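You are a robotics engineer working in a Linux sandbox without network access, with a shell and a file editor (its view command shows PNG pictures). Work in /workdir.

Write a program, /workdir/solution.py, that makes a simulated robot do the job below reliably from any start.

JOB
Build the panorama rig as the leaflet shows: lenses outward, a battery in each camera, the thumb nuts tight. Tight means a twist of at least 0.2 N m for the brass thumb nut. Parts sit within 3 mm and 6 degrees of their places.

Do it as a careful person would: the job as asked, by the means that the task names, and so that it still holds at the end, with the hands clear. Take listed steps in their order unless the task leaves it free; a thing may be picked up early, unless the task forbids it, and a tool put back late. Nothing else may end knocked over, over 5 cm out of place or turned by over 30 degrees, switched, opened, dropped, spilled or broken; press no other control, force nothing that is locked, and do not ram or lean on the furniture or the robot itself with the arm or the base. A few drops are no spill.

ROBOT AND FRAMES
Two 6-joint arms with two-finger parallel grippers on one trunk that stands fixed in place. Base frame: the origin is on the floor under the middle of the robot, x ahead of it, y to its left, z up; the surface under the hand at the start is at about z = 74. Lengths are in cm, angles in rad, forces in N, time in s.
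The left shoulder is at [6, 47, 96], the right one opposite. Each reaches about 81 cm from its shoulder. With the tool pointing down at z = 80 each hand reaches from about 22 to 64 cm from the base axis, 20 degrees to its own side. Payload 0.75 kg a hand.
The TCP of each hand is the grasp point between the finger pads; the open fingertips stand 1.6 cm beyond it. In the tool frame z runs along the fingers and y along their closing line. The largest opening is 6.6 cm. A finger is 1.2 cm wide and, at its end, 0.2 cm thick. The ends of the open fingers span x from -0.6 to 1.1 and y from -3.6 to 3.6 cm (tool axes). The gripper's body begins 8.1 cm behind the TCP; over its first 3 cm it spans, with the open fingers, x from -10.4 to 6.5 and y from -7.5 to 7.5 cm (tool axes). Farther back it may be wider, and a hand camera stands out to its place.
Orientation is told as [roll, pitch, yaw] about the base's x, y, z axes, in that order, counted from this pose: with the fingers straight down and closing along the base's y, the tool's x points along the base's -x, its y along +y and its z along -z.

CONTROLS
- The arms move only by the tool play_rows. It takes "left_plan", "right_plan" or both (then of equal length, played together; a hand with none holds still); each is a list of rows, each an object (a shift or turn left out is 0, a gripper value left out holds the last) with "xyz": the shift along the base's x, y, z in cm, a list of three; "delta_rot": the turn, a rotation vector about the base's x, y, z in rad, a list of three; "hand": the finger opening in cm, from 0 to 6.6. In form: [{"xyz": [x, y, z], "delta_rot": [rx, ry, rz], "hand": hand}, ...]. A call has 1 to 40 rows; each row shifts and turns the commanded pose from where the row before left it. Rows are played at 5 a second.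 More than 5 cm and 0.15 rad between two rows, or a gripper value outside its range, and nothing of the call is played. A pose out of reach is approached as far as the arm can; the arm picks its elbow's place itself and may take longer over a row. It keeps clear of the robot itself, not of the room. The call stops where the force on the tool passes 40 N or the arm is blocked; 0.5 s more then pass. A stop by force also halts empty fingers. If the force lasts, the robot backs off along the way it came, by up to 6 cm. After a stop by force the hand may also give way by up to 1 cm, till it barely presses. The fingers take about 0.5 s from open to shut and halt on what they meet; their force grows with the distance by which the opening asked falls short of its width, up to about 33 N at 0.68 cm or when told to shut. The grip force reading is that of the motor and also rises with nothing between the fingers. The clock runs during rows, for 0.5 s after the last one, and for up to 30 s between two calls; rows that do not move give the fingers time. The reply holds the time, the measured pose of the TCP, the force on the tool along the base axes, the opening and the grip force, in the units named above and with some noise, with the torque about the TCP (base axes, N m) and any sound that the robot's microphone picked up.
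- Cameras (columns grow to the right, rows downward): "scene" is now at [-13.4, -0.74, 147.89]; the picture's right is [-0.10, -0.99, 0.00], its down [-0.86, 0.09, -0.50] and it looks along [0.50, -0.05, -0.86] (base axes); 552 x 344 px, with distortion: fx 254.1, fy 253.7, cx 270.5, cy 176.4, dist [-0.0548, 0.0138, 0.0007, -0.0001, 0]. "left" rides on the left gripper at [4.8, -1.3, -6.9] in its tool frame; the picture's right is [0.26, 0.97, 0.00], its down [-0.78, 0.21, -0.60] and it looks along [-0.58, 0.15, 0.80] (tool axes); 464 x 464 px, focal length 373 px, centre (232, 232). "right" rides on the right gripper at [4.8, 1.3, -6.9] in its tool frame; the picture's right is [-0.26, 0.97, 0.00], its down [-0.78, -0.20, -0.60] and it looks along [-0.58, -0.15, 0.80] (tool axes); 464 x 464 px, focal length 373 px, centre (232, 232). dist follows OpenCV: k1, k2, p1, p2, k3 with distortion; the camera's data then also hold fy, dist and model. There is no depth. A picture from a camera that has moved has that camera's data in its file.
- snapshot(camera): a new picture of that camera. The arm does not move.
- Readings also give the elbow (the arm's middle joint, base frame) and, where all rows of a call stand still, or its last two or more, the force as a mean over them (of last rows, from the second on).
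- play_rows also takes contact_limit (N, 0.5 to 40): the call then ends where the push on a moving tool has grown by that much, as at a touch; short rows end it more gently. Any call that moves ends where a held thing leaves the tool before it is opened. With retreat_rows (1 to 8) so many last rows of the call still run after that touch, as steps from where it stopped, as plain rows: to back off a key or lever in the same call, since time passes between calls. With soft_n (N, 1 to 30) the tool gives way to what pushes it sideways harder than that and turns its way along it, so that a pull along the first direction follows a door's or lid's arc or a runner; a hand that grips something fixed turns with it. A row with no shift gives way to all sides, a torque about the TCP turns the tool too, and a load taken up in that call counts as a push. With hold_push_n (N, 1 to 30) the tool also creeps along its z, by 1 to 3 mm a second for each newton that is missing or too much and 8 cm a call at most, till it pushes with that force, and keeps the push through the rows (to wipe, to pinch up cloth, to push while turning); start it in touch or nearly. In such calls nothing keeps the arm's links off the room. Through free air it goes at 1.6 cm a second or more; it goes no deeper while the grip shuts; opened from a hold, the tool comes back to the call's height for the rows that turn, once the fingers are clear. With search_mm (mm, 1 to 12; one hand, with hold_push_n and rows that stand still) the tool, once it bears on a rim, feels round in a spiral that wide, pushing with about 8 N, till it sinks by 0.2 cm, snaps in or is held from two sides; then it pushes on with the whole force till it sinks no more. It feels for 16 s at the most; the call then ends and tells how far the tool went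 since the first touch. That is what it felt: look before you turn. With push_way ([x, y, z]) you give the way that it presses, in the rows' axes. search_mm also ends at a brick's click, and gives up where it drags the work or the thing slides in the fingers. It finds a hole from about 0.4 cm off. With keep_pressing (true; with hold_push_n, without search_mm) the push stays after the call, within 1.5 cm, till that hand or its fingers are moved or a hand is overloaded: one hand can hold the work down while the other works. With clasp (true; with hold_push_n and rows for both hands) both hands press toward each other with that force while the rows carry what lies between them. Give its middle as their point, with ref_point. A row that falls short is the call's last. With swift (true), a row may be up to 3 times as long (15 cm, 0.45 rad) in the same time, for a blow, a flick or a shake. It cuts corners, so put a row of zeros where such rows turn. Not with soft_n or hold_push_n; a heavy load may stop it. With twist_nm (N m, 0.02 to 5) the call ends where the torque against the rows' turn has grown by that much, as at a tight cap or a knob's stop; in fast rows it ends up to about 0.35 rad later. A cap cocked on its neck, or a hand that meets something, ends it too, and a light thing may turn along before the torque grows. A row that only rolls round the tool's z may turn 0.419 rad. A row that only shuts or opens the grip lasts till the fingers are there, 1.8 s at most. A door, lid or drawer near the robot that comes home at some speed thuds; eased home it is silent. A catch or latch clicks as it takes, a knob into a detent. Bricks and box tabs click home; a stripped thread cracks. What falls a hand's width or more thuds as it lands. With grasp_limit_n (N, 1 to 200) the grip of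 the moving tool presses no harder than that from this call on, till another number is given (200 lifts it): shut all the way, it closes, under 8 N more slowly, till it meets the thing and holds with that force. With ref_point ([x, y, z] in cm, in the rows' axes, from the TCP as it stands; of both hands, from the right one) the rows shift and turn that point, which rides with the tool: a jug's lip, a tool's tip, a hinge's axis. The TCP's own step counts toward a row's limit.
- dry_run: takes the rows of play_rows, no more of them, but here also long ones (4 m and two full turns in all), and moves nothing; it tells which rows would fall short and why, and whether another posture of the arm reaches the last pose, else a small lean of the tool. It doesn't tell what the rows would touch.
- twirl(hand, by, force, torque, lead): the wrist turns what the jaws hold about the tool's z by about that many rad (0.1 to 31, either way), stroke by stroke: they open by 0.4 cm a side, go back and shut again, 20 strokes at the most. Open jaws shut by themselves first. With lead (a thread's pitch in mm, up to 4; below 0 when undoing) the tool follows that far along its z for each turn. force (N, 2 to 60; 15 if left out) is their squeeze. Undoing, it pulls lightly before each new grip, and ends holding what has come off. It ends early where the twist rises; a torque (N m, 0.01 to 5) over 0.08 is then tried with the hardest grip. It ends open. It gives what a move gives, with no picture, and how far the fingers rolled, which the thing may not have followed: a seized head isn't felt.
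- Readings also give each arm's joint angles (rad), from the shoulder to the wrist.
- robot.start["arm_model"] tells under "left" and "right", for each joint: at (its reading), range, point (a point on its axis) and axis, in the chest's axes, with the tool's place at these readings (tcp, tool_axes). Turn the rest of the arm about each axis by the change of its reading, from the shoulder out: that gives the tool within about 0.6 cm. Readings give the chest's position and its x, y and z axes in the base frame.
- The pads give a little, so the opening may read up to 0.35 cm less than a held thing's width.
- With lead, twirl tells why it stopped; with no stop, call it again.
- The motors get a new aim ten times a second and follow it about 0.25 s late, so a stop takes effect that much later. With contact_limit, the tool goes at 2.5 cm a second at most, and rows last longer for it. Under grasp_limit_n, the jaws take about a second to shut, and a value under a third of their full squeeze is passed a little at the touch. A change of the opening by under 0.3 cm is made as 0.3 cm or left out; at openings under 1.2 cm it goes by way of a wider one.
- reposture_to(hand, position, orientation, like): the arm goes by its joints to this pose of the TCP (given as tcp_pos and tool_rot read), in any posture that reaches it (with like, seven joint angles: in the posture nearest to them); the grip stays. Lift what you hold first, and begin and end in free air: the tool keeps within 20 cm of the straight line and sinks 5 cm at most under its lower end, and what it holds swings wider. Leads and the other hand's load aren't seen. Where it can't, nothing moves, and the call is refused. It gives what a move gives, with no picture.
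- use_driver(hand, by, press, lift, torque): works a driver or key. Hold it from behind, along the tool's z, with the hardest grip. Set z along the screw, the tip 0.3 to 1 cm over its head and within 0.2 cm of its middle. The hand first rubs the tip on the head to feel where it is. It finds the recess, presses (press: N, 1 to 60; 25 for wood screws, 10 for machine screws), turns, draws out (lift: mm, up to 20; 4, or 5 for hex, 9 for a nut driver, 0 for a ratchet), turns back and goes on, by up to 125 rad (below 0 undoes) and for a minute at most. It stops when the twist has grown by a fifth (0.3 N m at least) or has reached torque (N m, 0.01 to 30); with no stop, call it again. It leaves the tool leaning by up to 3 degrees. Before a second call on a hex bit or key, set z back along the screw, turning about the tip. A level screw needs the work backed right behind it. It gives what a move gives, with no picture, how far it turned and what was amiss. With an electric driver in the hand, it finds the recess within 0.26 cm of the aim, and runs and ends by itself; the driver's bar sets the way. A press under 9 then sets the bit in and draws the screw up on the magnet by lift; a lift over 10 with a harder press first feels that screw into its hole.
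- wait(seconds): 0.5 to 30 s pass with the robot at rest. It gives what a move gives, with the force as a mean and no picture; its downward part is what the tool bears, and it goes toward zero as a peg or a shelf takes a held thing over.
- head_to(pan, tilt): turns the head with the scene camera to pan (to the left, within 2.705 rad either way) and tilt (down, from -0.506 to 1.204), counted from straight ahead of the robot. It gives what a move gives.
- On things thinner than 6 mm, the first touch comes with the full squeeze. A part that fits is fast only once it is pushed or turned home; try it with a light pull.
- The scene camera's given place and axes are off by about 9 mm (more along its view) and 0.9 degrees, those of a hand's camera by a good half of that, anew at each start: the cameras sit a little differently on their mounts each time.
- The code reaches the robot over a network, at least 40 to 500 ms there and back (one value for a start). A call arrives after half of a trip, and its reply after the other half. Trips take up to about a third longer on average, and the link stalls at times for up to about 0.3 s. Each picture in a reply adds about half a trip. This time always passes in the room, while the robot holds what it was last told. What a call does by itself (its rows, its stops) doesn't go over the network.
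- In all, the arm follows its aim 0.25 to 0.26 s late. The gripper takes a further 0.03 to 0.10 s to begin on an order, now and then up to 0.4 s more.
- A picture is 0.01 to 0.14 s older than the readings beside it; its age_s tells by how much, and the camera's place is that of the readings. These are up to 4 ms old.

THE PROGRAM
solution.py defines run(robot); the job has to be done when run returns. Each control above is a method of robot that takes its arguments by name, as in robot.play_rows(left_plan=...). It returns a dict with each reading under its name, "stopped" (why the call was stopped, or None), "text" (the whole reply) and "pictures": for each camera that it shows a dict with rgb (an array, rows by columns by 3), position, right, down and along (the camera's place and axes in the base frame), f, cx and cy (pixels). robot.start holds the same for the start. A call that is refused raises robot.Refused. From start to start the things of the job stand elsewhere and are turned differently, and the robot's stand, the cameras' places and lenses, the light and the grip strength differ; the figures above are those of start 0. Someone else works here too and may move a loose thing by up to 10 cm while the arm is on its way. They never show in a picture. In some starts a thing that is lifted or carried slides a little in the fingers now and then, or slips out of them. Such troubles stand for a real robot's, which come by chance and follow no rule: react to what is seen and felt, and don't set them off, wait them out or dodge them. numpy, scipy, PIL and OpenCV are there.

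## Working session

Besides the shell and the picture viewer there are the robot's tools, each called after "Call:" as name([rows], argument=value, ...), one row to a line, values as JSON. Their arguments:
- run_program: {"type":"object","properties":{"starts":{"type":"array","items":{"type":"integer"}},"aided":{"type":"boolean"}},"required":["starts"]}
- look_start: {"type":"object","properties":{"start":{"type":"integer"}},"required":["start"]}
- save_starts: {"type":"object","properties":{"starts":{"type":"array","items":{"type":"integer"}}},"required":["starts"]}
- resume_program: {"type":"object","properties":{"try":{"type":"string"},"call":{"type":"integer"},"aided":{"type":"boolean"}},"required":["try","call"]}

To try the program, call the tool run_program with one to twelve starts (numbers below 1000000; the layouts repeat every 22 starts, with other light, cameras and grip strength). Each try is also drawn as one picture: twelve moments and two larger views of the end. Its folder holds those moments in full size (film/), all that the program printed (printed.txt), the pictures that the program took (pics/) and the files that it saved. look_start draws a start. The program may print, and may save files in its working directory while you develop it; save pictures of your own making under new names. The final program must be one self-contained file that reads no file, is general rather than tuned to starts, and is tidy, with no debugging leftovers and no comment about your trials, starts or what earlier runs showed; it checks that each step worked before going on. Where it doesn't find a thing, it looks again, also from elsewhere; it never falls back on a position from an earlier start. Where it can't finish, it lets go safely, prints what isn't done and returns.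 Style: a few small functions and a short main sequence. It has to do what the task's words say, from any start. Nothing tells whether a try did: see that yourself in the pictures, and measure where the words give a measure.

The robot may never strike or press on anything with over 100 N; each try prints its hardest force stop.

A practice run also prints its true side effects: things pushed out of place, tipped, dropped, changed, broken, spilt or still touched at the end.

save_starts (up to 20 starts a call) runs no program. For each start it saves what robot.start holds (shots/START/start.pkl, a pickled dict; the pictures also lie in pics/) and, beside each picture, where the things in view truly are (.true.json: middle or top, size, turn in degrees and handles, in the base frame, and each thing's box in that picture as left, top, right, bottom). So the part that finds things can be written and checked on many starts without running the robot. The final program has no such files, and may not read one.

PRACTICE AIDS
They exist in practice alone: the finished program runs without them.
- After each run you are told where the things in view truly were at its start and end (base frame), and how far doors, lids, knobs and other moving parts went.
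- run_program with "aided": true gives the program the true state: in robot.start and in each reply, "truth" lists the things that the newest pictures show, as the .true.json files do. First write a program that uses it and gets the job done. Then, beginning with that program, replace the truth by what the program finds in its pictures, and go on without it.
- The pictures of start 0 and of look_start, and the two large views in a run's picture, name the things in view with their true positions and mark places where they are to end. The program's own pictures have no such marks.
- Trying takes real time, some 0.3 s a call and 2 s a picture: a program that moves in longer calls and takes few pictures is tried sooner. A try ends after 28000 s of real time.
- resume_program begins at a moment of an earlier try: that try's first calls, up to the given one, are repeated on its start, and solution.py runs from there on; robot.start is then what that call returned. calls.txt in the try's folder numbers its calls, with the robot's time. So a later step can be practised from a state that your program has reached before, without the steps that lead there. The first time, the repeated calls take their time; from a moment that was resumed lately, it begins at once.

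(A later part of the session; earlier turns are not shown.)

```bash
cd /workdir && cat src/e_vision.py src/f_world.py src/g_plan.py
```

```text
# ---------------------------------------------------------------- seeing

class View:
    """A picture of a hand camera, with the arm's readings."""

    def __init__(self, arm, picture):
        self.arm, self.q, self.opening = arm, arm.q, arm.opening
        self.rgb, self.f = picture['rgb'], picture['f']
        self.centre = np.array([picture['cx'], picture['cy']]) - 0.5
        self.light = np.percentile(self.rgb[:300:4, ::4].reshape(-1, 3).mean(1), 70)
        self.channels = {}
        self.locate()

    def locate(self):
        self.tool = self.arm.tool_at(self.q)
        self.pose = self.tool @ self.arm.mount
        self.eye, self.fingers = self.pose[:3, 3], moved(self.tool, fingers(self.opening))

    def channel(self, colour):
        if colour not in self.channels:
            self.channels[colour] = cv2.GaussianBlur(self.rgb @ np.float32(np.divide(colour, self.light)), (0, 0), 0.7)
        return self.channels[colour]

    def project(self, points):
        local = apply(inv(self.pose), points)
        return local[..., :2] / np.maximum(local[..., 2:], 0.1) * self.f + self.centre, local[..., 2]

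    def holds(self, pixels, border=4):
        return ((pixels > border) & (pixels < np.array(self.rgb.shape[1::-1]) - 1 - border)).all(-1)


def sample(image, pixels):
    flat = pixels.reshape(-1, pixels.shape[-2], 2).astype(np.float32)
    return cv2.remap(image, flat, None, cv2.INTER_LINEAR, borderMode=cv2.BORDER_REPLICATE).reshape(pixels.shape[:-1])


def screens(view, at, size, others):
    """The solids that may stand between the camera and a thing."""
    solids, way = [view.fingers - [0, 0, 0, 0.12]], at - view.eye
    for other in others:
        part = np.clip((other.at - view.eye) @ way / (way @ way), 0, 1)
        if norm(view.eye + part * way - other.at) < other.shape.size + size:
            solids.append(moved(other.pose, other.shape.solids))
    return np.vstack(solids)


def showing(view, shape, pose, solids):
    """The edge samples that should show: places, dark sides, pixels, depths and whether their sign is known."""
    eye, edges = apply(inv(pose), view.eye), shape.edges
    side = cross(edges[:, 3:6], unit(edges[:, :3] - eye))
    keep = ((side * edges[:, 6:9]).sum(1) >= 0) & ((side * edges[:, 9:12]).sum(1) >= 0) & ((side * side).sum(1) > 0.07)
    edges, side = edges[keep], unit(side[keep])
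    points = edges[:, :3] + side * edges[:, 12:13]
    pixels, depth = view.project(apply(pose, points))
    keep = view.holds(pixels) & (depth > 1)
    keep[keep] = ~hidden(eye, points[keep], np.vstack([shape.cores, solids @ pose]))
    return points[keep], side[keep], pixels[keep], depth[keep], edges[keep, 13] > 0


def nearest_step(image, pixels, normals, signed, reach):
    """How far along each normal the picture turns dark, and by how much."""
    steps = np.arange(-reach - 1, reach + 1.01, 0.5)
    line = pixels[:, None] + steps[:, None] * normals[:, None]
    beside = (normals[:, ::-1] * [1, -1])[:, None]
    profile = sample(image, np.array([line - beside, line, line + beside])).mean(0)
    slope = profile[:, :-2] - profile[:, 2:]
    slope = np.where(signed[:, None], slope, np.abs(slope))
    before, here, after = slope[:, :-2], slope[:, 1:-1], slope[:, 2:]
    merit = np.sqrt(np.maximum(here, 0)) * ((here >= before) & (here > after)) * np.exp(-(steps[2:-2] / reach) ** 2)
    best = np.arange(len(pixels)), merit.argmax(1)
    fine = 0.25 * (before - after)[best] / np.minimum((before - 2 * here + after)[best], -1e-6)
    return steps[2:-2][best[1]] + np.clip(fine, -0.25, 0.25), here[best] * (merit[best] > 0)


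def measure(view, shape, pose, solids, reach):
    """For each edge sample: how its pixel moves with the pose, how far off it is, and how clear."""
    points, side, pixels, depth, signed = showing(view, shape, pose, solids)
    if len(points) == 0:
        return np.zeros((0, 8))
    normals = (side @ (inv(view.pose) @ pose)[:3, :3].T)[:, :2]
    offset, contrast = nearest_step(view.channel(shape.colour), pixels, unit(normals), signed, reach)
    gain = side * (view.f / depth / np.linalg.norm(normals, axis=1))[:, None]
    return np.c_[gain, cross(points, gain), offset, np.clip((contrast - 0.008) / 0.03, 0, 1)]


class Fit:
    """A shape's pose fitted to the edges in some views.

    `spread` says how far the guess may be off along and about the `axes` (cm, rad); `support` is the share of the
    edges that were found.
    """

    def __init__(self, shape, guess, views, others=(), reaches=(8, 5, 3, 2), spread=(1.0, 0.3), axes=UPRIGHT):
        self.shape, self.pose = shape, guess
        views = [v for v in views if v.holds(v.project(guess[:3, 3])[0], -shape.size * 15)]
        solids = [screens(v, guess[:3, 3], shape.size, others) for v in views]
        prior = np.kron(np.eye(2), (inv(axes) @ guess)[:3, :3]) / np.repeat(spread, 6 // len(spread))[:, None]
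        prior = 2 * prior.T @ prior
        for reach in reaches:
            rows = np.vstack([np.zeros((0, 8))] + [measure(v, shape, self.pose, s, reach) for v, s in zip(views, solids)])
            J, offset, clear = rows[:, :6], rows[:, 6], rows[:, 7]
            drift, x = pose_step(inv(guess) @ self.pose), np.zeros(6)
            for _ in range(4):
                weighted = J.T * (clear / (1 + ((offset - J @ x) / (0.3 * reach)) ** 2))
                x = np.linalg.solve(weighted @ J + prior, weighted @ offset - prior @ drift)
            self.pose = self.pose @ step_pose(x)
        self.information, self.count = weighted @ J, len(rows)
        self.hits = (clear * np.exp(-0.5 * ((offset - J @ x) / 1.2) ** 2)).sum()
        self.support = self.hits / (self.count + 5)
        self.merit = self.hits - 0.45 * self.count


def nudge(view, shape, guess, others=(), reach=24, yaws=(0,)):
    """The guess, turned and slid at its height to where its edges meet the most contrast."""
    image = cv2.GaussianBlur(view.channel(shape.colour), (0, 0), 1.4)
    slopes = [cv2.Sobel(image, cv2.CV_32F, *d) / 8 for d in ((1, 0), (0, 1))]
    moves = np.mgrid[-reach:reach + 1:2, -reach:reach + 1:2].reshape(2, -1).T
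    solids, best = screens(view, guess[:3, 3], shape.size, others), (-1, guess)
    for yaw in yaws:
        pose = shift(guess[:3, 3]) @ turn(Z * yaw) @ rot_only(guess)
        _, side, pixels, _, signed = showing(view, shape, pose, solids)
        if len(pixels) < 10:
            continue
        few = slice(None, None, 1 + len(pixels) // 200)
        normals, spots = unit((side[few] @ (inv(view.pose) @ pose)[:3, :3].T)[:, :2]), pixels[few] + moves[:, None]
        fall = -sample(slopes[0], spots) * normals[:, 0] - sample(slopes[1], spots) * normals[:, 1]
        score = np.tanh(np.where(signed[few], fall, np.abs(fall) / 2) / 0.02).mean(1)
        ray = view.pose[:3, :3] @ np.r_[view.project(pose[:3, 3])[0] + moves[score.argmax()] - view.centre, view.f]
        place = view.eye + ray * (pose[2, 3] - view.eye[2]) / min(ray[2], -1)
        best = max(best, (score.max(), shift(place - pose[:3, 3]) @ pose), key=lambda b: b[0])
    return best[1]


def open_part(view):
    """1 where the fingers leave the picture free."""
    free = np.ones(view.rgb.shape[:2], np.float32)
    corners = np.array([*itertools.product((-0.5, 1.3), (-0.3, 0.6), [1.9]), *itertools.product((-2, 2.5), (-0.3, 2.8), [-3])])
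    for s in (1, -1):
        finger = apply(view.tool, (corners + Y * view.opening / 2) * [1, s, 1])
        cv2.fillConvexPoly(free, cv2.convexHull(np.int32(view.project(finger)[0])), 0)
    return free


def mosaic(views, z, layers):
    """The mean over the views of layers(the picture as seen from above at height z)."""
    total, count = 0, 0.3
    cells = np.array([[0, CELL, CORNER[0]], [CELL, 0, CORNER[1]], [0, 0, z], [0, 0, 1]])
    for view in views:
        lens = np.array([[view.f, 0, view.centre[0]], [0, view.f, view.centre[1]], [0, 0, 1]])
        warp = np.float32(lens @ (inv(view.pose) @ cells)[:3])

        def flat(image):
            return cv2.warpPerspective(image, warp, CELLS[::-1], flags=cv2.INTER_LINEAR | cv2.WARP_INVERSE_MAP)

        depth = warp[2, 0] * GRID[1] + (warp[2, 1] * GRID[0] + warp[2, 2])
        weight = cv2.erode(flat(open_part(view)), np.ones((3, 3))) * np.clip((60 - depth) / 25, 0, 1) * (depth > 5)
        total, count = total + layers(view, flat) * weight, count + weight
    return total / count


def hunt(views, shape, rest, z, top, yaws, count, where=1.0):
    """The likeliest poses of a shape that rests with its origin at height z, from its edges `top` above that."""
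    def slopes(view, flat):
        image = flat(cv2.blur(view.channel(shape.colour), (3, 3)))
        both = np.array([cv2.Sobel(image, cv2.CV_32F, *d) for d in ((0, 1), (1, 0))]) / 8
        return both / (np.hypot(*both) + 0.04)

    edges = placed(rest, shape.edges)
    side = cross(edges[:, 3:6], -Z)
    keep = (((side * edges[:, 6:9]).sum(1) >= -1e-6) & ((side * edges[:, 9:12]).sum(1) >= -1e-6)
            & (np.abs(edges[:, 5]) < 0.1) & (np.abs(edges[:, 2] - top) < 0.45))
    points, side = (edges[:, :3] + side * edges[:, 12:13])[keep], side[keep]
    maps = [cv2.GaussianBlur(s, (0, 0), 0.8) for s in mosaic(views, z + top, slopes)]
    radius, scores = int(np.linalg.norm(points[:, :2], axis=1).max() / CELL) + 2, []
    for yaw in yaws:
        R, kernels = turn(Z * yaw), np.zeros((2, 2 * radius + 1, 2 * radius + 1), np.float32)
        cells = tuple((apply(R, points)[:, :2] / CELL).round().astype(int).T + radius)
        for axis in range(2):
            np.add.at(kernels[axis], cells, -apply(R, side)[:, axis] / len(points))
        scores.append(sum(cv2.filter2D(m, -1, k, borderType=cv2.BORDER_CONSTANT) for m, k in zip(maps, kernels)))
    best, which = np.max(scores, 0) * where, np.argmax(scores, 0)
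    peaks = np.argwhere(best == cv2.dilate(best, np.ones((9, 9))))
    peaks = peaks[np.argsort(-best[tuple(peaks.T)])[:count]]
    return [(best[i, j], level(*PLACES[i, j], z, yaws[which[i, j]]) @ rest) for i, j in peaks if best[i, j] > 0.01]

# ---------------------------------------------------------------- what stands where

QUARTERS = [turn(X * k * PI / 2) for k in range(4)]
HALF_CIRCLE = np.arange(0, PI, PI / 15)
# For each kind: how many there are, its least brightness in its own colour mix, the turns that look alike from above,
# and the ways it may rest (attitude, height of its origin, height of its telling edges above that, yaws to try).
LOOSE = {
    PLATE: (1, 0.25, [UPRIGHT], [(UPRIGHT, 0.3, 0.48, np.arange(0, 2 * PI / 3, 0.07))]),
    CAMERA: (6, -0.5, HALF_TURNS, [(UPRIGHT, 3.5, 3.1, HALF_CIRCLE), (FLAT, 1.3, 0.9, HALF_CIRCLE),
                                   (SIDEWAYS, 2.3, 1.9, HALF_CIRCLE)]),
    BATTERY: (6, 0.17, QUARTERS, [(UPRIGHT, 1.9, 1.55, HALF_CIRCLE), (FLAT, 0.5, 0.45, HALF_CIRCLE)]),
    NUT: (3, 0.22, [UPRIGHT, INVERTED], [(UPRIGHT, 1.0, 0.45, [0])]),
}


def sight_base(view, guess, others=(), reach=0, yaws=(0,)):
    """The base as this view alone shows it: its pose in the camera, and the weights of that pose's errors."""
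    if not view.holds(view.project(guess[:3, 3])[0], 20):
        return None
    fit = Fit(BASE, nudge(view, BASE, guess, others, reach, yaws) if reach else guess, [view], others, (6, 4, 3, 2, 2))
    if fit.support < 0.55 or fit.hits < 90:
        return None
    tool = inv(fit.pose) @ view.tool
    lever = np.block([[tool[:3, :3], cross(tool[:3, 3], tool[:3, :3].T).T], [np.zeros((3, 3)), tool[:3, :3]]])
    spread = lever @ np.diag(np.repeat([0.012, 0.0008], 3) ** 2) @ lever.T + 0.5 * np.linalg.inv(fit.information)
    return view, inv(view.pose) @ fit.pose, np.linalg.cholesky(np.linalg.inv(spread)).T


def calibrate(arms, sightings):
    """Finds both arms' errors from sightings of the base, which stands level on the mat. Returns its pose."""
    def misses(x):
        for arm, errors in zip(arms, x[3:].reshape(2, 18)):
            arm.correct(errors * ERROR_SPREAD)
        base = level(*x[:2], MAT_TOP, x[2])
        return np.array([weights @ pose_step(inv(view.arm.tool_at(view.q) @ view.arm.mount @ seen) @ base)
                         for view, seen, weights in sightings])

    first = sightings[0][0].pose @ sightings[0][1]
    x = np.r_[first[:2, 3], yaw_of(first), np.concatenate([arm.errors / ERROR_SPREAD for arm in arms])]
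    trust = np.ones((len(sightings), 1))
    for _ in range(4):
        x = least_squares(lambda x: np.r_[x[3:], (trust * misses(x)).ravel()], x, max_nfev=3).x
        sizes = np.linalg.norm(misses(x), axis=1, keepdims=True)
        trust = 1 / np.sqrt(1 + (sizes / max(4, 1.5 * np.median(sizes))) ** 4)
    return level(*x[:2], MAT_TOP, x[2])


def spot_base(views):
    """A first pose of the base, from the single view that shows it best."""
    finds = [(*hunt([view], BASE, UPRIGHT, MAT_TOP, FLOOR_OF_BASE, [0], 1)[0], view) for view in views]
    for _, guess, view in sorted(finds, key=lambda find: -find[0])[:5]:
        sighting = sight_base(view, guess, (), 8, np.arange(0, 2 * PI / 3, 0.05))
        if sighting:
            pose = view.pose @ sighting[1]
            return level(*pose[:2, 3], MAT_TOP, yaw_of(pose))
    return None


def find_fixtures(views, base):
    """The mat, the leaflet behind it, and the tray and the stand on it."""
    def best(shape, z, top, yaws, where):
        fits = [Fit(shape, guess, views, [base], spread=(1, 1, 0.05, 0.01, 0.01, 0.1))
                for _, guess in hunt(views, shape, UPRIGHT, z, top, yaws, 3, where)]
        return Thing(shape, max(fits, key=lambda fit: fit.merit).pose)

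    yaws = np.linspace(-0.14, 0.14, 15)
    mat = best(MAT, MAT_TOP, 0, yaws, 1.0)
    return [mat, best(LEAFLET, TABLE + 0.3, 0, np.arange(-0.6, 0.6, 0.02), inside(mat.pose, (18, -25), (45, 25))),
            best(TRAY, MAT_TOP, 1.6, yaws, inside(mat.pose, -MAT_HALF, MAT_HALF)),
            best(STAND, MAT_TOP, 1.0, yaws, inside(mat.pose, -MAT_HALF, MAT_HALF))]


def nearest_views(views, at, count=7):
    seeing = [v for v in views if v.holds(v.project(at)[0], 15) and v.project(at)[1] > 3
              and not hidden(v.eye, at[None], v.fingers)[0]]
    return sorted(seeing, key=lambda v: norm(v.eye - at))[:count]


def identify(shape, guess, views, others):
    """The best fit among the turns of the guess that look alike."""
    views = nearest_views(views, guess[:3, 3])
    rough = Fit(shape, guess, views, others, (12, 8, 5))
    if rough.support < 0.3:
        return rough
    return max((Fit(shape, rough.pose @ twin, views, others, (6, 4, 3, 2)) for twin in LOOSE[shape][2]),
               key=lambda fit: fit.merit)


def find_loose(shape, views, others, wanted, where):
    """Up to so many things of a kind that are not among the others."""
    _, least, _, rests = LOOSE[shape]
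    others, guesses, found = list(others), [], []
    for rest, z, top, yaws in rests:
        likeness = mosaic(views, TABLE + 0.4 + z, lambda view, flat: flat(np.float32(view.channel(shape.colour) > least)))
        likeness = cv2.GaussianBlur(likeness, (0, 0), 0.3 * min(shape.size, 3) / CELL)
        guesses += hunt(views, shape, rest, TABLE + 0.4 + z, top, yaws, 2 * wanted + 6, where * likeness)
    for score, guess in sorted(guesses, key=lambda find: -find[0]):
        taken = others + [Thing(shape, fit.pose) for fit in found if fit.support > 0.72]
        if all(distance(guess[None, :3, 3], moved(t.pose, t.shape.solids)) > 0 for t in taken if t.shape is shape):
            found.append(identify(shape, guess, views, taken))
            found[-1].score=score #DEV
    things = []
    for fit in sorted(found, key=lambda fit: -fit.support):
        thing = Thing(shape, fit.pose)
        free = all(distance(thing.points(), moved(t.pose, t.shape.solids)) > -0.4
                   for t in things + others if norm(t.at - thing.at) < 12)
        if free and fit.support>.35: log('   ',shape.name,fit.pose[:3,3],round(fit.support,2),fit.count,round(fit.score,2)) #DEV
        if fit.support > 0.5 and free and thing.points()[:, 2].min() > TABLE - 1:
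            things.append(thing)
    return things[:wanted]


# ---------------------------------------------------------------- planning

PAD = np.array([0.35, 0, 0.6])
GAP, LOOK = 1.4, 7.0  # how much wider than a thing the fingers open, and from how far back the hand looks at it
MARGINS, MARGIN_COSTS = (0.3, 0.6, 1.0, 2.0), (np.inf, 2.0, 0.7, 0.2, 0.0)


class Relief:
    """The heights of the mat and the things on the table, grown by each of the margins."""

    def __init__(self, mat, things):
        self.floor = np.where(inside(mat.pose, -MAT_HALF - 0.3, MAT_HALF + 0.3), MAT_TOP, TABLE)
        self.tops = np.zeros(CELLS, np.float32)
        boxes = np.vstack([apply(thing.pose, thing.shape.corners) for thing in things])
        for box in boxes[np.argsort(boxes[..., 2].max(1))]:
            hull = cv2.convexHull(np.int32((box[:, 1::-1] - CORNER[::-1]) / CELL * 8))
            cv2.fillConvexPoly(self.tops, hull, float(box[:, 2].max()), shift=3)
        discs = [np.uint8(np.hypot(*np.mgrid[-8:9, -8:9]) * CELL <= margin) for margin in MARGINS]
        self.maps = np.stack([np.maximum(self.floor + 0.12, cv2.dilate(self.tops, disc) + margin / 2)
                              for disc, margin in zip(discs, MARGINS)], -1).astype(np.float32)

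    def depths(self, poses, points):
        """For each pose and margin, how deep the points that it carries dip into the relief."""
        world = np.float32(poses[:, :3, :3]) @ np.float32(points.T) + np.float32(poses[:, :3, 3:])
        i, j = (np.clip((world[:, k] - CORNER[k]) / CELL + 0.5, 0, CELLS[k] - 1).astype(int) for k in range(2))
        return (self.maps[i, j] - world[:, 2, :, None]).max(1)

    def room(self):
        """The map of the distances to the nearest thing."""
        return cv2.distanceTransform(np.uint8(self.tops == 0), cv2.DIST_L2, 5) * CELL


class Grips:
    """The tool's poses on a kind of thing, with the widths between the fingers and a cost for each."""

    def __init__(self, rows, twins=(UPRIGHT,)):
        rows = [(twin @ pose, width, cost) for twin in twins for pose, width, cost in rows]
        self.poses, self.widths, self.costs = (np.array(column) for column in zip(*rows))


def pinches(point, axis, width, backs=(0,), cost=0.0):
    """Grips from all round a closing axis, with the pads at a point or so far back from it."""
    rows = []
    for angle, y, back in itertools.product(np.arange(24) * PI / 12, (axis, -axis), backs):
        z, T = np.cos(angle) * np.roll(axis, 1) + np.sin(angle) * np.roll(axis, 2), shift(point)
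        T[:3, :3] = np.transpose([cross(y, z), y, z])
        rows.append((T @ shift(-PAD - Z * back), width, cost + 0.4 * back))
    return rows


def spins(count, whole=2 * PI):
    return [turn(Z * whole * k / count) for k in range(count)]


GRIPS = {
    BASE: Grips([(pocket @ shift(Z * 2.12) @ turn(X * s * lean) @ turn(Z * s * PI / 2) @ DOWN @ shift(-PAD), 3.18, lean)
                 for pocket, s in zip(POCKETS, (1, -1)) for lean in (0.25, 0.35, 0.45, 0.51)], spins(3)),
    CAMERA: Grips(pinches((0.3, 0.4, 1.55), X, 3.15) + pinches(0 * Z, Y, 4.6, (0, 0.5)) + pinches(1.8 * Z, Y, 4.6)),
    BATTERY: Grips(pinches(1.05 * Z, X, 1.1) + pinches(0 * Z, X, 1.1, cost=0.1)
                   + pinches(0 * Z, Y, 3.2, (0, 0.65, 0.9)) + pinches(0 * Z, Z, 3.4, (0, 0.65, 0.9))),
    TUBE: Grips(pinches(2.8 * Z, X, 1.4) + pinches(1.6 * Z, X, 1.4, (0.5, 0.8)), spins(8, PI)),
    PLATE: Grips(pinches(2.0 * Z, X, 2.8), spins(12, PI)),
    NUT: Grips(pinches(0 * Z, X, 2.6, (0.15, 0.65)), spins(8, PI)),
}


def grip_costs(arm, grips, poses, relief, upright=1.0):
    """For each pose of a thing and each grip, the cost of having the open hand there; infinite where it cannot be."""
    tools = np.reshape(poses, (-1, 1, 4, 4)) @ grips.poses
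    leans = np.arccos(np.clip(-tools[..., 2, 2], -1, 1))
    costs, able = np.full(leans.shape, np.inf), leans < 1.25
    able[able] = arm.reaches(tools[able], 0.02) & arm.reaches(tools[able] @ shift(-Z * LOOK), -0.08)
    for width in np.unique(grips.widths):
        pairs, points = np.argwhere(able & (grips.widths == width)), hand_points(min(width + GAP, WIDE))
        for k in range(0, len(pairs), 400):
            some = tuple(pairs[k:k + 400].T)
            clear = (relief.depths(tools[some], points) < 0).sum(1)
            costs[some] = 1 + np.take(MARGIN_COSTS, clear) + ~arm.reaches(tools[some], 0.1)
    return costs + upright * leans * (0.5 + leans) + grips.costs


def route(arms, grips, starts, stops, goals, relief, fitter=None):
    """The cheapest way for one of some things to one of the goals, with regrasps at the stops.

    `starts` pairs each thing with the relief around it. Only the `fitter`, if given, may end the way, and it
    should not lean there. Returns the first leg: thing, arm, grip, pose, and the goal's number if it ends at one.
    """
    def at_goals(arm):
        return grip_costs(arm, grips, goals, relief, 12.0 if fitter else 1.0) + (np.inf if fitter not in (None, arm) else 0)

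    poses, first = [*goals, *stops], len(goals)
    costs = np.array([np.vstack([at_goals(arm), grip_costs(arm, grips, stops, relief)]) for arm in arms])
    to_go = np.r_[np.zeros(first), np.full(len(stops), np.inf)]
    for _ in range(4):
        onward = (costs + to_go[:, None]).min(1, keepdims=True)
        to_go[first:] = 2 + (costs + onward).min((0, 2))[first:]
    totals = np.array([[grip_costs(arm, grips, [thing.pose], around_it) for arm in arms]
                       for thing, around_it in starts]) + costs + to_go[:, None]
    start, arm, place, grip = np.unravel_index(totals.argmin(), totals.shape)
    log('route',starts[0][0].shape.name,totals.min((1,2,3))) #DEV
    if np.isfinite(totals.min()):
        return starts[start][0], arms[arm], grip, poses[place], place if place < first else None
    return None
```

```bash
cd /workdir && cat src/h_skills.py src/i_job.py; for f in dev/tail0.py dev/build.py dev/x5.py dev/x6.py dev/x4.py dev/fake.py dev/t6.py dev/t7.py; do echo "#### $f"; cat $f; done
```

```text
# ---------------------------------------------------------------- the bench: moving, looking, picking and putting

HOMES = {'left': level(30, 38, 100) @ DOWN, 'right': level(30, -38, 100) @ DOWN}
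OVERVIEW = {'right': [(37, -46), (60, -46), (59, -19), (35, -16)], 'left': [(35, 32), (60, 33), (62, 10), (36, 8)]}
BASE_VIEWS = [(22, -2.5, 0.6, 0), (26, -1.5, 0, 0.35), (24, -1.5, 0.3, -0.3), (28, 0, -0.2, 0), (24, 1.5, 0.3, 0.3),
              (26, 1.5, 0, -0.35), (22, 2.5, 0.6, 0)]
RESTING = (0.6, 0.6, 0.12, 0.03, 0.03, 0.2)


class Stuck(Exception):
    pass


class Bench:
    def __init__(self, robot):
        self.left, self.right = self.arms = [Arm(robot, side) for side in SHOULDERS]
        self.mat, self.base, self.things = None, None, []

    def others(self, *skipped):
        return [thing for thing in self.things if thing not in skipped]

    def all(self, shape, fitted=False):
        return [thing for thing in self.things if thing.shape is shape and thing.fitted == fitted]

    def relief(self, *skipped):
        return Relief(self.mat, self.others(*skipped))

    def travel(self, arm, goal, opening=None):
        """Up, across and down to the goal, no higher than the things on the way ask."""
        for other in self.arms:
            if other is not arm and norm((other.tool - HOMES[other.side])[:3, 3]) > 5 and goal is not HOMES[arm.side]:
                self.travel(other, HOMES[other.side])
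        start, end = arm.tool, arm.joints_for(goal)
        count = int(max(np.abs(end - arm.q).max() / 0.11, norm((goal - start)[:3, 3]) / 1.5)) + 2
        poses = np.array([arm.tool_at(q) for q in np.linspace(arm.q, end, count)])
        points = hand_points(max(arm.opening, opening or 0))
        if arm.load:
            points = np.vstack([points, apply(arm.hold, arm.load.shape.points)])
        lowest = (poses[:, 2, :3] @ points.T).min(1) + poses[:, 2, 3]
        needs = 88 - lowest
        if self.mat:
            needs = np.maximum(self.relief(arm.load).depths(poses, points)[:, -1] + 0.6, MAT_TOP + 1.6 - lowest)
        needs = np.max([np.r_[needs[1:], 0], needs, np.r_[0, needs[:-1]]], 0)
        heights = np.minimum(np.maximum.accumulate(needs), np.maximum.accumulate(needs[::-1])[::-1])
        if heights[0] > 0.3 and not arm.follow([arm.raised(start, h) for h in np.arange(heights[0], 0, -1.5)[::-1]], 1.5):
            return False
        if arm.adrift:
            arm.fix_aim()
        if not arm.follow([arm.raised(T, h) for T, h in zip(poses, heights)][1:], opening=opening):
            return False
        return heights[-1] < 0.1 or arm.follow([arm.raised(goal, h) for h in np.arange(0, heights[-1], 1.5)[::-1]], 1.5)

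    def views_of(self, arm, target, ways):
        """Pictures of a place, each from a distance and with a spin, lean and sway of the tool."""
        goals = [arm.viewpoint(np.array(target), *way) for way in ways]
        return [arm.snap() for goal in goals if goal is not None and self.travel(arm, goal, WIDE)]

    def overview(self, arm, spins=(-1.9, 0, 1.9)):
        return [view for k, place in enumerate(OVERVIEW[arm.side])
                for view in self.views_of(arm, (*place, 76), [(32, spin) for spin in spins[::1 - 2 * (k % 2)]])]

    def survey(self):
        """Calibrates the arms on the base and finds everything on the table."""
        views, base = [], None
        for arm in self.right, self.left:
            views += self.overview(arm)
            base = spot_base(views) if base is None else base
            if base is None:
                raise Stuck('the base was not found')
            views += self.views_of(arm, base[:3, 3] + Z, BASE_VIEWS)
        self.views = views  #DEV
        for reach in (40, 0):
            sightings = [sight_base(view, base, (), reach, np.linspace(-0.12, 0.12, 7)) for view in views]
            base = calibrate(self.arms, [sighting for sighting in sightings if sighting])
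            for view in views:
                view.locate()
        self.base = Thing(BASE, base)
        self.mat, self.leaflet, tray, self.stand = find_fixtures(views, self.base)
        self.things = [self.base, self.leaflet, tray, self.stand]
        self.things += [Thing(TUBE, self.stand.pose @ shift([0, y, 4.75])) for y in (-5, 0, 5)]
        self.find(views)

    def find(self, views):
        """Adds the missing things that these views show."""
        table = inside(self.mat.pose, (-21, -61), (45, 61)) & ~inside(self.leaflet.pose, (0, -22), (40, 22))
        for shape, (count, *_) in LOOSE.items():
            missing = count - sum(thing.shape is shape for thing in self.things)
            if missing:
                self.things += find_loose(shape, views, self.things, missing, table)

    def search(self, place):
        """Looks for what is missing: near a place first, then all over the table."""
        near = min(self.arms, key=lambda arm: norm(arm.shoulder - place))
        rounds = [lambda: self.views_of(near, (*place[:2], 76), [(28, spin) for spin in (-2, -0.7, 0.7, 2)]),
                  lambda: self.overview(near), lambda: self.overview(self.arms[near is self.left])]
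        views = []
        for more in rounds:
            views += more()
            self.find(views)
            if all(sum(thing.shape is shape for thing in self.things) == LOOSE[shape][0] for shape in LOOSE):
                return

    def lose(self, thing):
        log('LOST',thing.shape.name,thing.at) #DEV
        self.things.remove(thing)
        self.search(thing.at)

    def refit(self, thing, view, spread=RESTING, reach=20):
        """Corrects a thing's pose from one view, if that shows it."""
        others = self.others(thing)
        guesses = [thing.pose] + [nudge(view, thing.shape, thing.pose, others, reach)] * (reach > 0)
        fit = max((Fit(thing.shape, guess, [view], others, (8, 5, 3, 2, 2), spread) for guess in guesses),
                  key=lambda fit: fit.merit)
        log('  refit',thing.shape.name,'%.2f'%fit.support,fit.count,(fit.pose-thing.pose)[:3,3],np.degrees(rotvec(fit.pose@inv(thing.pose)))); show(view,[(thing.shape,fit.pose)],others) #DEV
        if fit.support > 0.45:
            thing.pose = fit.pose
        return fit.support > 0.45

    def holding(self, arm, view=None):
        """Whether the load is still between the fingers; a view also corrects how it lies there."""
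        thing = arm.load
        if arm.opening < arm.width - 0.45:
            arm.load = None
            arm.jaws(arm.width + GAP)
            self.lose(thing)
            return False
        if view:
            guesses = [thing.pose, nudge(view, thing.shape, thing.pose, (), 24)]
            fit = max((Fit(thing.shape, guess, [view], (), (12, 8, 5, 3, 2, 2), (0.4, 0.12, 0.4, 0.02, 0.12, 0.02), view.tool)
                       for guess in guesses), key=lambda fit: fit.merit)
            log('  hold',thing.shape.name,'%.2f'%fit.support,fit.count,(inv(view.tool)@fit.pose-arm.hold)[:3,3],np.degrees(rotvec(inv(view.tool)@fit.pose@inv(arm.hold))),arm.opening); show(view,[(thing.shape,fit.pose)],[]) #DEV
            if fit.support > 0.4:
                thing.pose, arm.hold = fit.pose, inv(view.tool) @ fit.pose
        return True

    def pick(self, arm, thing, grip):
        grips, before = GRIPS[thing.shape], thing.pose
        on_thing, width = grips.poses[grip], grips.widths[grip]
        if not self.travel(arm, thing.pose @ on_thing @ shift(-Z * LOOK), width + GAP):
            return False
        if not self.refit(thing, arm.snap()):
            self.lose(thing)
            return False
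        if norm((thing.pose - before)[:3, 3]) > 0.7:
            return False
        goal = thing.pose @ on_thing
        arm.line(goal @ shift(-Z * 2.5))
        arm.settle(goal @ shift(-Z * 2.5), Z, 0.2, 3)
        arm.line(goal, 1.0, start=goal @ shift(-Z * 2.5))
        arm.settle(goal, Z, 0.25, 2)
        off = apply(inv(goal) @ arm.tool, PAD) - PAD
        arm.jaws(0)
        log('  shut',thing.shape.name,arm.side,off,arm.opening,width,'lean %.0f'%np.degrees(np.arccos(-goal[2,2]))) #DEV
        if abs(arm.opening - width + 0.1) > 0.4:
            self.let_go(arm, width)
            return False
        arm.load, arm.width, arm.hold = thing, width, shift(-off * [1, 0, 1]) @ inv(on_thing)
        return True

    def let_go(self, arm, width):
        arm.load = None
        arm.jaws(width + GAP)
        arm.line(arm.tool @ shift(-Z * LOOK), 1.5)

    def carry(self, arm, pose):
        """Takes the load to a pose. Returns a view from there, or None if it was lost on the way."""
        for _ in range(2):
            arrived = self.travel(arm, pose @ inv(arm.hold))
            if not self.holding(arm):
                return None
            if arrived:
                break
        view = arm.snap()
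        self.holding(arm, view)
        return view

    def put(self, arm, pose):
        thing = arm.load
        if self.carry(arm, shift(Z * 1.8) @ pose):
            goal = pose @ inv(arm.hold)
            arm.line(shift(Z * 0.7) @ goal, 1.0)
            arm.line(shift(Z * -0.3) @ goal, 0.5, learn=False)
            log('  down',(thing.pose-pose)[:3,3]) #DEV
            self.let_go(arm, arm.width)
            thing.pose = shift((thing.at - pose[:3, 3]) * [1, 1, 0]) @ pose
            if not self.refit(thing, arm.snap()):
                self.lose(thing)

    def spots(self, shape, shunned=None):
        """Free flat places for a thing: where both arms reach it, and where each one does so best."""
        relief, foot = self.relief(), min(shape.size, 3.0)
        room = relief.room()
        if shunned is not None:
            room = np.minimum(room, np.linalg.norm(PLACES - shunned[:2, 3], axis=-1) - 10.5)
        flat = inside(self.mat.pose, foot - MAT_HALF, MAT_HALF - foot) | ~inside(self.mat.pose, -MAT_HALF - shape.size - 1, MAT_HALF + shape.size + 1)
        free = flat & inside(self.mat.pose, (-14, -53), (40, 53)) & (room > shape.size + 0.8)
        left, right = (np.linalg.norm(PLACES - arm.shoulder[:2], axis=-1) for arm in self.arms)
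        wishes = left + 5 * np.maximum(right - 55, 0), np.abs(right - 45) / 2, np.abs(left - 48) / 2
        cells = [np.unravel_index(np.where(free, wish - 1.5 * np.minimum(room, shape.size + 4), np.inf).argmin(), CELLS)
                 for wish in wishes]
        return [np.r_[PLACES[cell], relief.floor[cell]] for cell in cells if free[cell]]

    def fetch(self, things, goals, fitter=None, shunned=None):
        """One leg of the way of one of the things to one of the goals. At the last leg, the thing stays in the hand,
        and the arm and the goal's number are returned."""
        shape = things[0].shape
        starts = [(thing, self.relief(thing)) for thing in things]
        stops = resting(shape, self.spots(shape, shunned), STABLE[shape])
        leg = route(self.arms, GRIPS[shape], starts, stops, goals, self.relief(*things[:shape is BASE]), fitter)
        if leg is None:
            raise Stuck(f'no way was found to take the {shape.name}')
        thing, arm, grip, pose, goal = leg
        log('leg',shape.name,thing.at,arm.side,'->',pose[:3,3],goal) #DEV
        if not self.pick(arm, thing, grip):
            return None, None
        if goal is None:
            self.put(arm, pose)
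            return None, None
        return arm, goal


STABLE = {BASE: [], CAMERA: [UPRIGHT, inv(FLAT), SIDEWAYS, inv(SIDEWAYS)], BATTERY: [UPRIGHT, FLAT, SIDEWAYS],
          TUBE: [UPRIGHT], PLATE: [UPRIGHT], NUT: [UPRIGHT, SIDEWAYS]}


def resting(shape, spots, attitudes):
    return [shift(spot - Z * apply(attitude, shape.points)[:, 2].min()) @ spin @ attitude
            for spot in spots for attitude in attitudes for spin in spins(12)]


# ---------------------------------------------------------------- the job

def choose_site(bench):
    """Where on the mat the right hand reaches all of the base from straight above, with the least in the way."""
    loose = [thing for thing in bench.things if thing.shape in LOOSE and thing.shape is not TUBE]
    way = bench.right.shoulder[:2] - PLACES
    cost = np.maximum(np.linalg.norm(way, axis=-1) - 47, 0) ** 2 / 2 - 0.3 * np.minimum(bench.relief(bench.base, *loose).room(), 13)
    cost += 99 * (bench.relief(bench.base, *loose).room() < 10.6) + 99 * ~inside(bench.mat.pose, 8 - MAT_HALF, MAT_HALF - 8)
    blocks = [Relief(bench.mat, [thing]).room() < 10.6 for thing in loose]
    cell = np.unravel_index((cost + 2 * np.sum(blocks, 0)).argmin(), CELLS)
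    site = level(*PLACES[cell], MAT_TOP, np.arctan2(*way[cell][::-1]) - PI / 6)
    return site, [thing for thing, block in zip(loose, blocks) if block[cell]]


def bring_base_near(bench):
    for _ in range(16):
        site, blockers = choose_site(bench)
        log('site',site[:3,3],norm((site[:3,3]-bench.right.shoulder)[:2]),[t.shape.name for t in blockers]) #DEV
        if norm((bench.base.at - bench.right.shoulder)[:2]) < norm((site[:3, 3] - bench.right.shoulder)[:2]) + 1.2:
            return
        if blockers:
            goals = resting(blockers[0].shape, bench.spots(blockers[0].shape, site)[:2], [UPRIGHT])
        else:
            goals = [site @ spin for spin in spins(3)]
        arm, goal = bench.fetch(blockers[:1] or [bench.base], goals, shunned=site)
        if arm:
            bench.put(arm, goals[goal])
    raise Stuck('the base could not be brought within reach')


# For each kind: its host, its seats there, the turns that sit alike, how far it goes in, and how far above its seat
# the fingers let it go.
FITS = {
    CAMERA: (BASE, [pocket @ shift(Z * 4.175) for pocket in POCKETS], [UPRIGHT], 1.175, 0),
    BATTERY: (CAMERA, [shift(Z * 2.5)], spins(2), 2.5, 1.1),
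    TUBE: (BASE, [post @ shift(Z * 4.625) for post in POSTS], [s @ f for s in spins(8) for f in (UPRIGHT, INVERTED)], 9.425, 1.6),
    PLATE: (BASE, [level(0, 0, 8.375, PI / 6)], spins(3), 1.925, 0),
    NUT: (BASE, [post @ shift(Z * 9.855) for post in POSTS], spins(8), 1.445, 1.3),
}
FIXED = (0.2, 0.2, 0.12, 0.006, 0.006, 0.02)


def free_seats(bench, shape):
    hosts = [bench.base] if FITS[shape][0] is BASE else bench.all(FITS[shape][0], True)
    return [(host, seat) for host in hosts for seat in FITS[shape][1]
            if all(norm(thing.at - (host.pose @ seat)[:3, 3]) > 1.5 for thing in bench.all(shape, True))]


def install(bench, shape):
    _, _, twins, _, short = FITS[shape]
    for _ in range(40):
        seats = [(host, seat @ twin) for host, seat in free_seats(bench, shape) for twin in twins]
        if not seats:
            return
        if not bench.all(shape):
            bench.search(bench.base.at)
            continue
        arm, k = bench.fetch(bench.all(shape), [shift(Z * short) @ host.pose @ seat for host, seat in seats], bench.right)
        if arm:
            insert(bench, arm, *seats[k])
        mark_state(bench) #DEV
    raise Stuck(f'not every {shape.name} is in its place')


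def insert(bench, arm, host, seat):
    thing = arm.load
    depth, short = FITS[thing.shape][3:]
    view = bench.carry(arm, shift(Z * (depth + 2)) @ host.pose @ seat)
    if view is None:
        return
    bench.refit(host, view, FIXED, 0)
    home = host.pose @ seat
    tip = apply(arm.hold @ inv(rot_only(home)), Z * apply(rot_only(home), thing.shape.points)[:, 2].min())
    mouth = apply(home @ inv(arm.hold), tip) + Z * depth

    def above(height):
        return shift(Z * height) @ home @ inv(arm.hold)

    def off(): return (apply(arm.tool,tip)-mouth)*10
    def note(tag): log('   ',tag,'off mm',off(),'rot',np.degrees(rotvec(thing.pose@inv(home))),'F',arm.reply['right_ft_force'],arm.reply['stopped'])
    for attempt in range(4):
        arm.line(above(depth + 0.4), 1.0)
        arm.settle(above(depth + 0.4), tip, 0.12, 5); note('ready')
        arm.line(above(depth - 0.7), 0.4, start=above(depth+.4), learn=False); note('peck')
        if off()[2] < -3.5: break
        if attempt==1:
            arm.play([],rest=3,hold_push_n=6,search_mm=4,push_way=[0,0,-1]); arm.lose_aim(); note('search'); log(arm.reply['text'].split('left_tcp_pos')[0],arm.reply['text'].split('head pan')[1])
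            if off()[2] < -3.5: break
    arm.line(shift(Z*(short-0.3-(thing.at-home[:3,3])[2]))@arm.tool, 0.7, learn=False); note('down')
    bench.let_go(arm, arm.width)
    thing.pose = home
    if bench.refit(thing, arm.snap(), (0.2, 0.2, 0.6, 0.03, 0.03, 0.05), 0):
        thing.fitted = True
#### dev/tail0.py


import pickle,time,io
np.set_printoptions(precision=2,suppress=True,linewidth=200)
_out=open('log.txt','w')
def log(*a): print('[%d]'%Counted.n,*a,file=_out,flush=True)
class Counted:
    n=0
    def __init__(s,r): s.r=r; s.start=r.start; s.Refused=r.Refused
    def __getattr__(s,k):
        f=getattr(s.r,k)
        def g(**kw):
            Counted.n+=1; return f(**kw)
        return g
def dump(bench,name):
    class P(pickle.Pickler):
        def persistent_id(s,o):
            if isinstance(o,Shape): return o.name.upper()
            if isinstance(o,Counted): return 'robot'
            if isinstance(o,type) and o in(Bench,Arm,Thing,View): return o.__name__
            if isinstance(o,dict) and 'text' in o and 'pictures' in o: return ('d',{k:v for k,v in o.items() if k!='pictures'})
    for v in getattr(bench,'views',[]): v.channels={}
    P(open(name,'wb'),2).dump((Counted.n,bench))
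def undump(name,robot):
    class U(pickle.Unpickler):
        def persistent_load(s,k): return robot if k=='robot' else k[1] if isinstance(k,tuple) else globals()[k]
    Counted.n,b=U(open(name,'rb')).load(); return b
import os
def show(view,items,others):
    os.makedirs('ov',exist_ok=True); im=cv2.resize(view.rgb[...,::-1],None,fx=2,fy=2,interpolation=cv2.INTER_CUBIC)
    for shape,pose in items:
        _,_,u,_,_=showing(view,shape,pose,screens(view,pose[:3,3],shape.size,others))
        for p in u: cv2.circle(im,tuple((((p+.5)*2-.5)*8).round().astype(int)),10,(0,0,255),-1,cv2.LINE_AA,3)
    cv2.imwrite('ov/%04d_%s.jpg'%(Counted.n,items[0][0].name),im,[1,85])
def mark_state(b): dump(b,'s%d.pkl'%Counted.n); log('=== STATE',Counted.n,b.right.reply['time'])
#### dev/build.py
import sys,glob
def source(): return ''.join(open(f).read() for f in sorted(glob.glob('/workdir/src/*.py')))
if __name__=='__main__':
    s=source()+''.join(open(f).read() for f in sys.argv[1:])
    compile(s,'solution.py','exec'); open('/workdir/solution.py','w').write(s); print(len(s.splitlines()),'lines')
#### dev/x5.py
def run(robot):
    robot=Counted(robot); b=Bench(robot)
    b.survey(); dump(b,'survey.pkl'); del b.views
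    log({sh.name:len(b.all(sh)) for sh in LOOSE}); mark_state(b)
#### dev/x6.py
def run(robot):
    robot=Counted(robot); b=undump('/workdir/runs/013_start0/s81.pkl',robot)
    bring_base_near(b); mark_state(b)
    install(b,CAMERA)
#### dev/x4.py

import pickle
out=open('log.txt','w')
def log(*a): print(*a,file=out,flush=True)
def run(robot):
    np.set_printoptions(precision=1,suppress=True,linewidth=200,floatmode='fixed')
    a=Arm(robot,'right'); a.fix_aim()
    T=level(50,-30,92)@turn(Z*1.)@DOWN
    a.follow(a.arc(a.q,a.joints_for(T),92)[1:]); q0=a.q.copy(); a0=a.aim.copy(); log('lead',(a.aim-a.q-sag(a.q))*1e3)
    step=np.array([1,3,2,1,1,1.5])*1e-3
    for s,n in((1,12),(-1,14),(1,12)):
        for k in range(n):
            a.play([a.aim+s*step],rest=1); q1=a.q.copy()
            if k%4==3: a.play([],rest=8)
            log('%+d'%s,(a.aim-a0)*1e3,(q1-q0)*1e3,(a.aim-q1-sag(q1))*1e3,((a.q-q1)*1e3) if k%4==3 else '')
    for m in (4,8,16,-4,-8,-16,8,-8,8,-8):
        a.play([a.aim+m*step],rest=1); q1=a.q.copy(); a.play([],rest=8)
        log('%+d'%m,(a.aim-a0)*1e3,(q1-q0)*1e3,(a.aim-q1-sag(q1))*1e3,((a.q-q1)*1e3))
#### dev/fake.py
# kinematic stand-in for smoke tests
import sys; sys.path.insert(0,'/workdir/dev')
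import pickle,os
os.chdir('/tmp'); exec(open('/workdir/solution.py').read())
class R:
    Refused=ValueError
    start=pickle.load(open('/workdir/shots/0/start.pkl','rb'))
    def __init__(s): s.r=dict(s.start); s.r['stopped']=None; s.rows=0
    def T(s,h):
        r,p,y=s.r[h+'_tool_rot']; return shift(s.r[h+'_tcp_pos'])@turn(Z*y)@turn(Y*p)@turn(X*r)
    def set(s,h,T): s.r[h+'_tcp_pos']=T[:3,3].tolist(); s.r[h+'_tool_rot']=[np.arctan2(T[2,1],T[2,2]),-np.arcsin(T[2,0]),yaw_of(T)]
    def play_rows(s,**k):
        for h in('left','right'):
            for row in k.get(h+'_plan',[]):
                assert norm(row.get('xyz',[0]))<=5 and norm(row.get('delta_rot',[0]))<=.15,row
                T=s.T(h); U=turn(row.get('delta_rot',[0,0,0]))@T; U[:3,3]=T[:3,3]+row.get('xyz',[0,0,0]); s.set(h,U); s.rows+=1
                if 'hand' in row: s.r[h+'_opening']=row['hand']
        return dict(s.r)
    def reposture_to(s,hand,position,orientation,like): s.r[hand+'_tcp_pos']=position; s.r[hand+'_tool_rot']=orientation; return dict(s.r)
    def snapshot(s,camera): return s.start
if __name__=='__main__':
    r=R(); b=Bench(Counted(r))
    for a in b.arms: print(len(b.overview(a)),r.rows,Counted.n,a.tool[:3,3]); print(len(b.views_of(a,(52,-6,76),BASE_VIEWS)),r.rows)
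    dump(b,'/tmp/t.pkl'); print(undump('/tmp/t.pkl',r).arms); print(len(hand_points(3)),{k.name:len(g.poses) for k,g in GRIPS.items()})
#### dev/t6.py
from t2 import *
arms,views,B=ready('009',sys.argv[1])
class R: start=pickle.load(open(f'/workdir/shots/0/start.pkl','rb'))
b=Bench(R); b.left,b.right=b.arms=arms
b.base=Thing(BASE,B); b.mat,b.leaflet,tray,b.stand=find_fixtures(views,b.base); b.things=[b.base,b.leaflet,tray,b.stand]+[Thing(TUBE,b.stand.pose@shift([0,y,4.75])) for y in(-5,0,5)]
log=lambda *a:0
b.find(views); log=print; tic('find')
def pick(arm,thing,grip):
    arm.load=thing; T=thing.pose@GRIPS[thing.shape].poses[grip]; print('  lean',np.degrees(np.arccos(-T[2,2])).round()); tic('plan'); return True
def put(arm,pose): arm.load.pose=pose; arm.load=None
b.pick,b.put=pick,put
bring_base_near(b)
#### dev/t7.py
from t2 import *
class R: start=pickle.load(open(f'/workdir/shots/0/start.pkl','rb'))
arms=[Arm(R,s) for s in SHOULDERS]; g=GRIPS[BASE]
pts=BASE.points[BASE.points[:,2]>3]
for T in g.poses[:8]:
    print([round(distance(apply(inv(T),pts),np.reshape(s,(-1,6,4))),2) for s in (fingers(4.6),slab((0,0,-9.15),(2.4,7.6,1.9)),slab((0,0,-9.6),(2.4,7.6,1.5)),slab((-6.7,0,-10.3),(3.7,2.5,2.2)),slab((5.1,0,-8.5),(1.5,2,1.7)))])
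mat=Thing(MAT,level(50,0,74.8))
for xy in((54,0),(56,-1),(57,1)):
  out=[]
  for yaw in range(0,120,15):
    base=Thing(BASE,level(*xy,74.8,np.radians(yaw))); rel=Relief(mat,[Thing(NUT,level(30,50,75))])
    out.append([g.costs[np.isfinite(grip_costs(a,g,[base.pose],rel)[0])].min(initial=9).item() for a in arms])
  print(xy,out)
```

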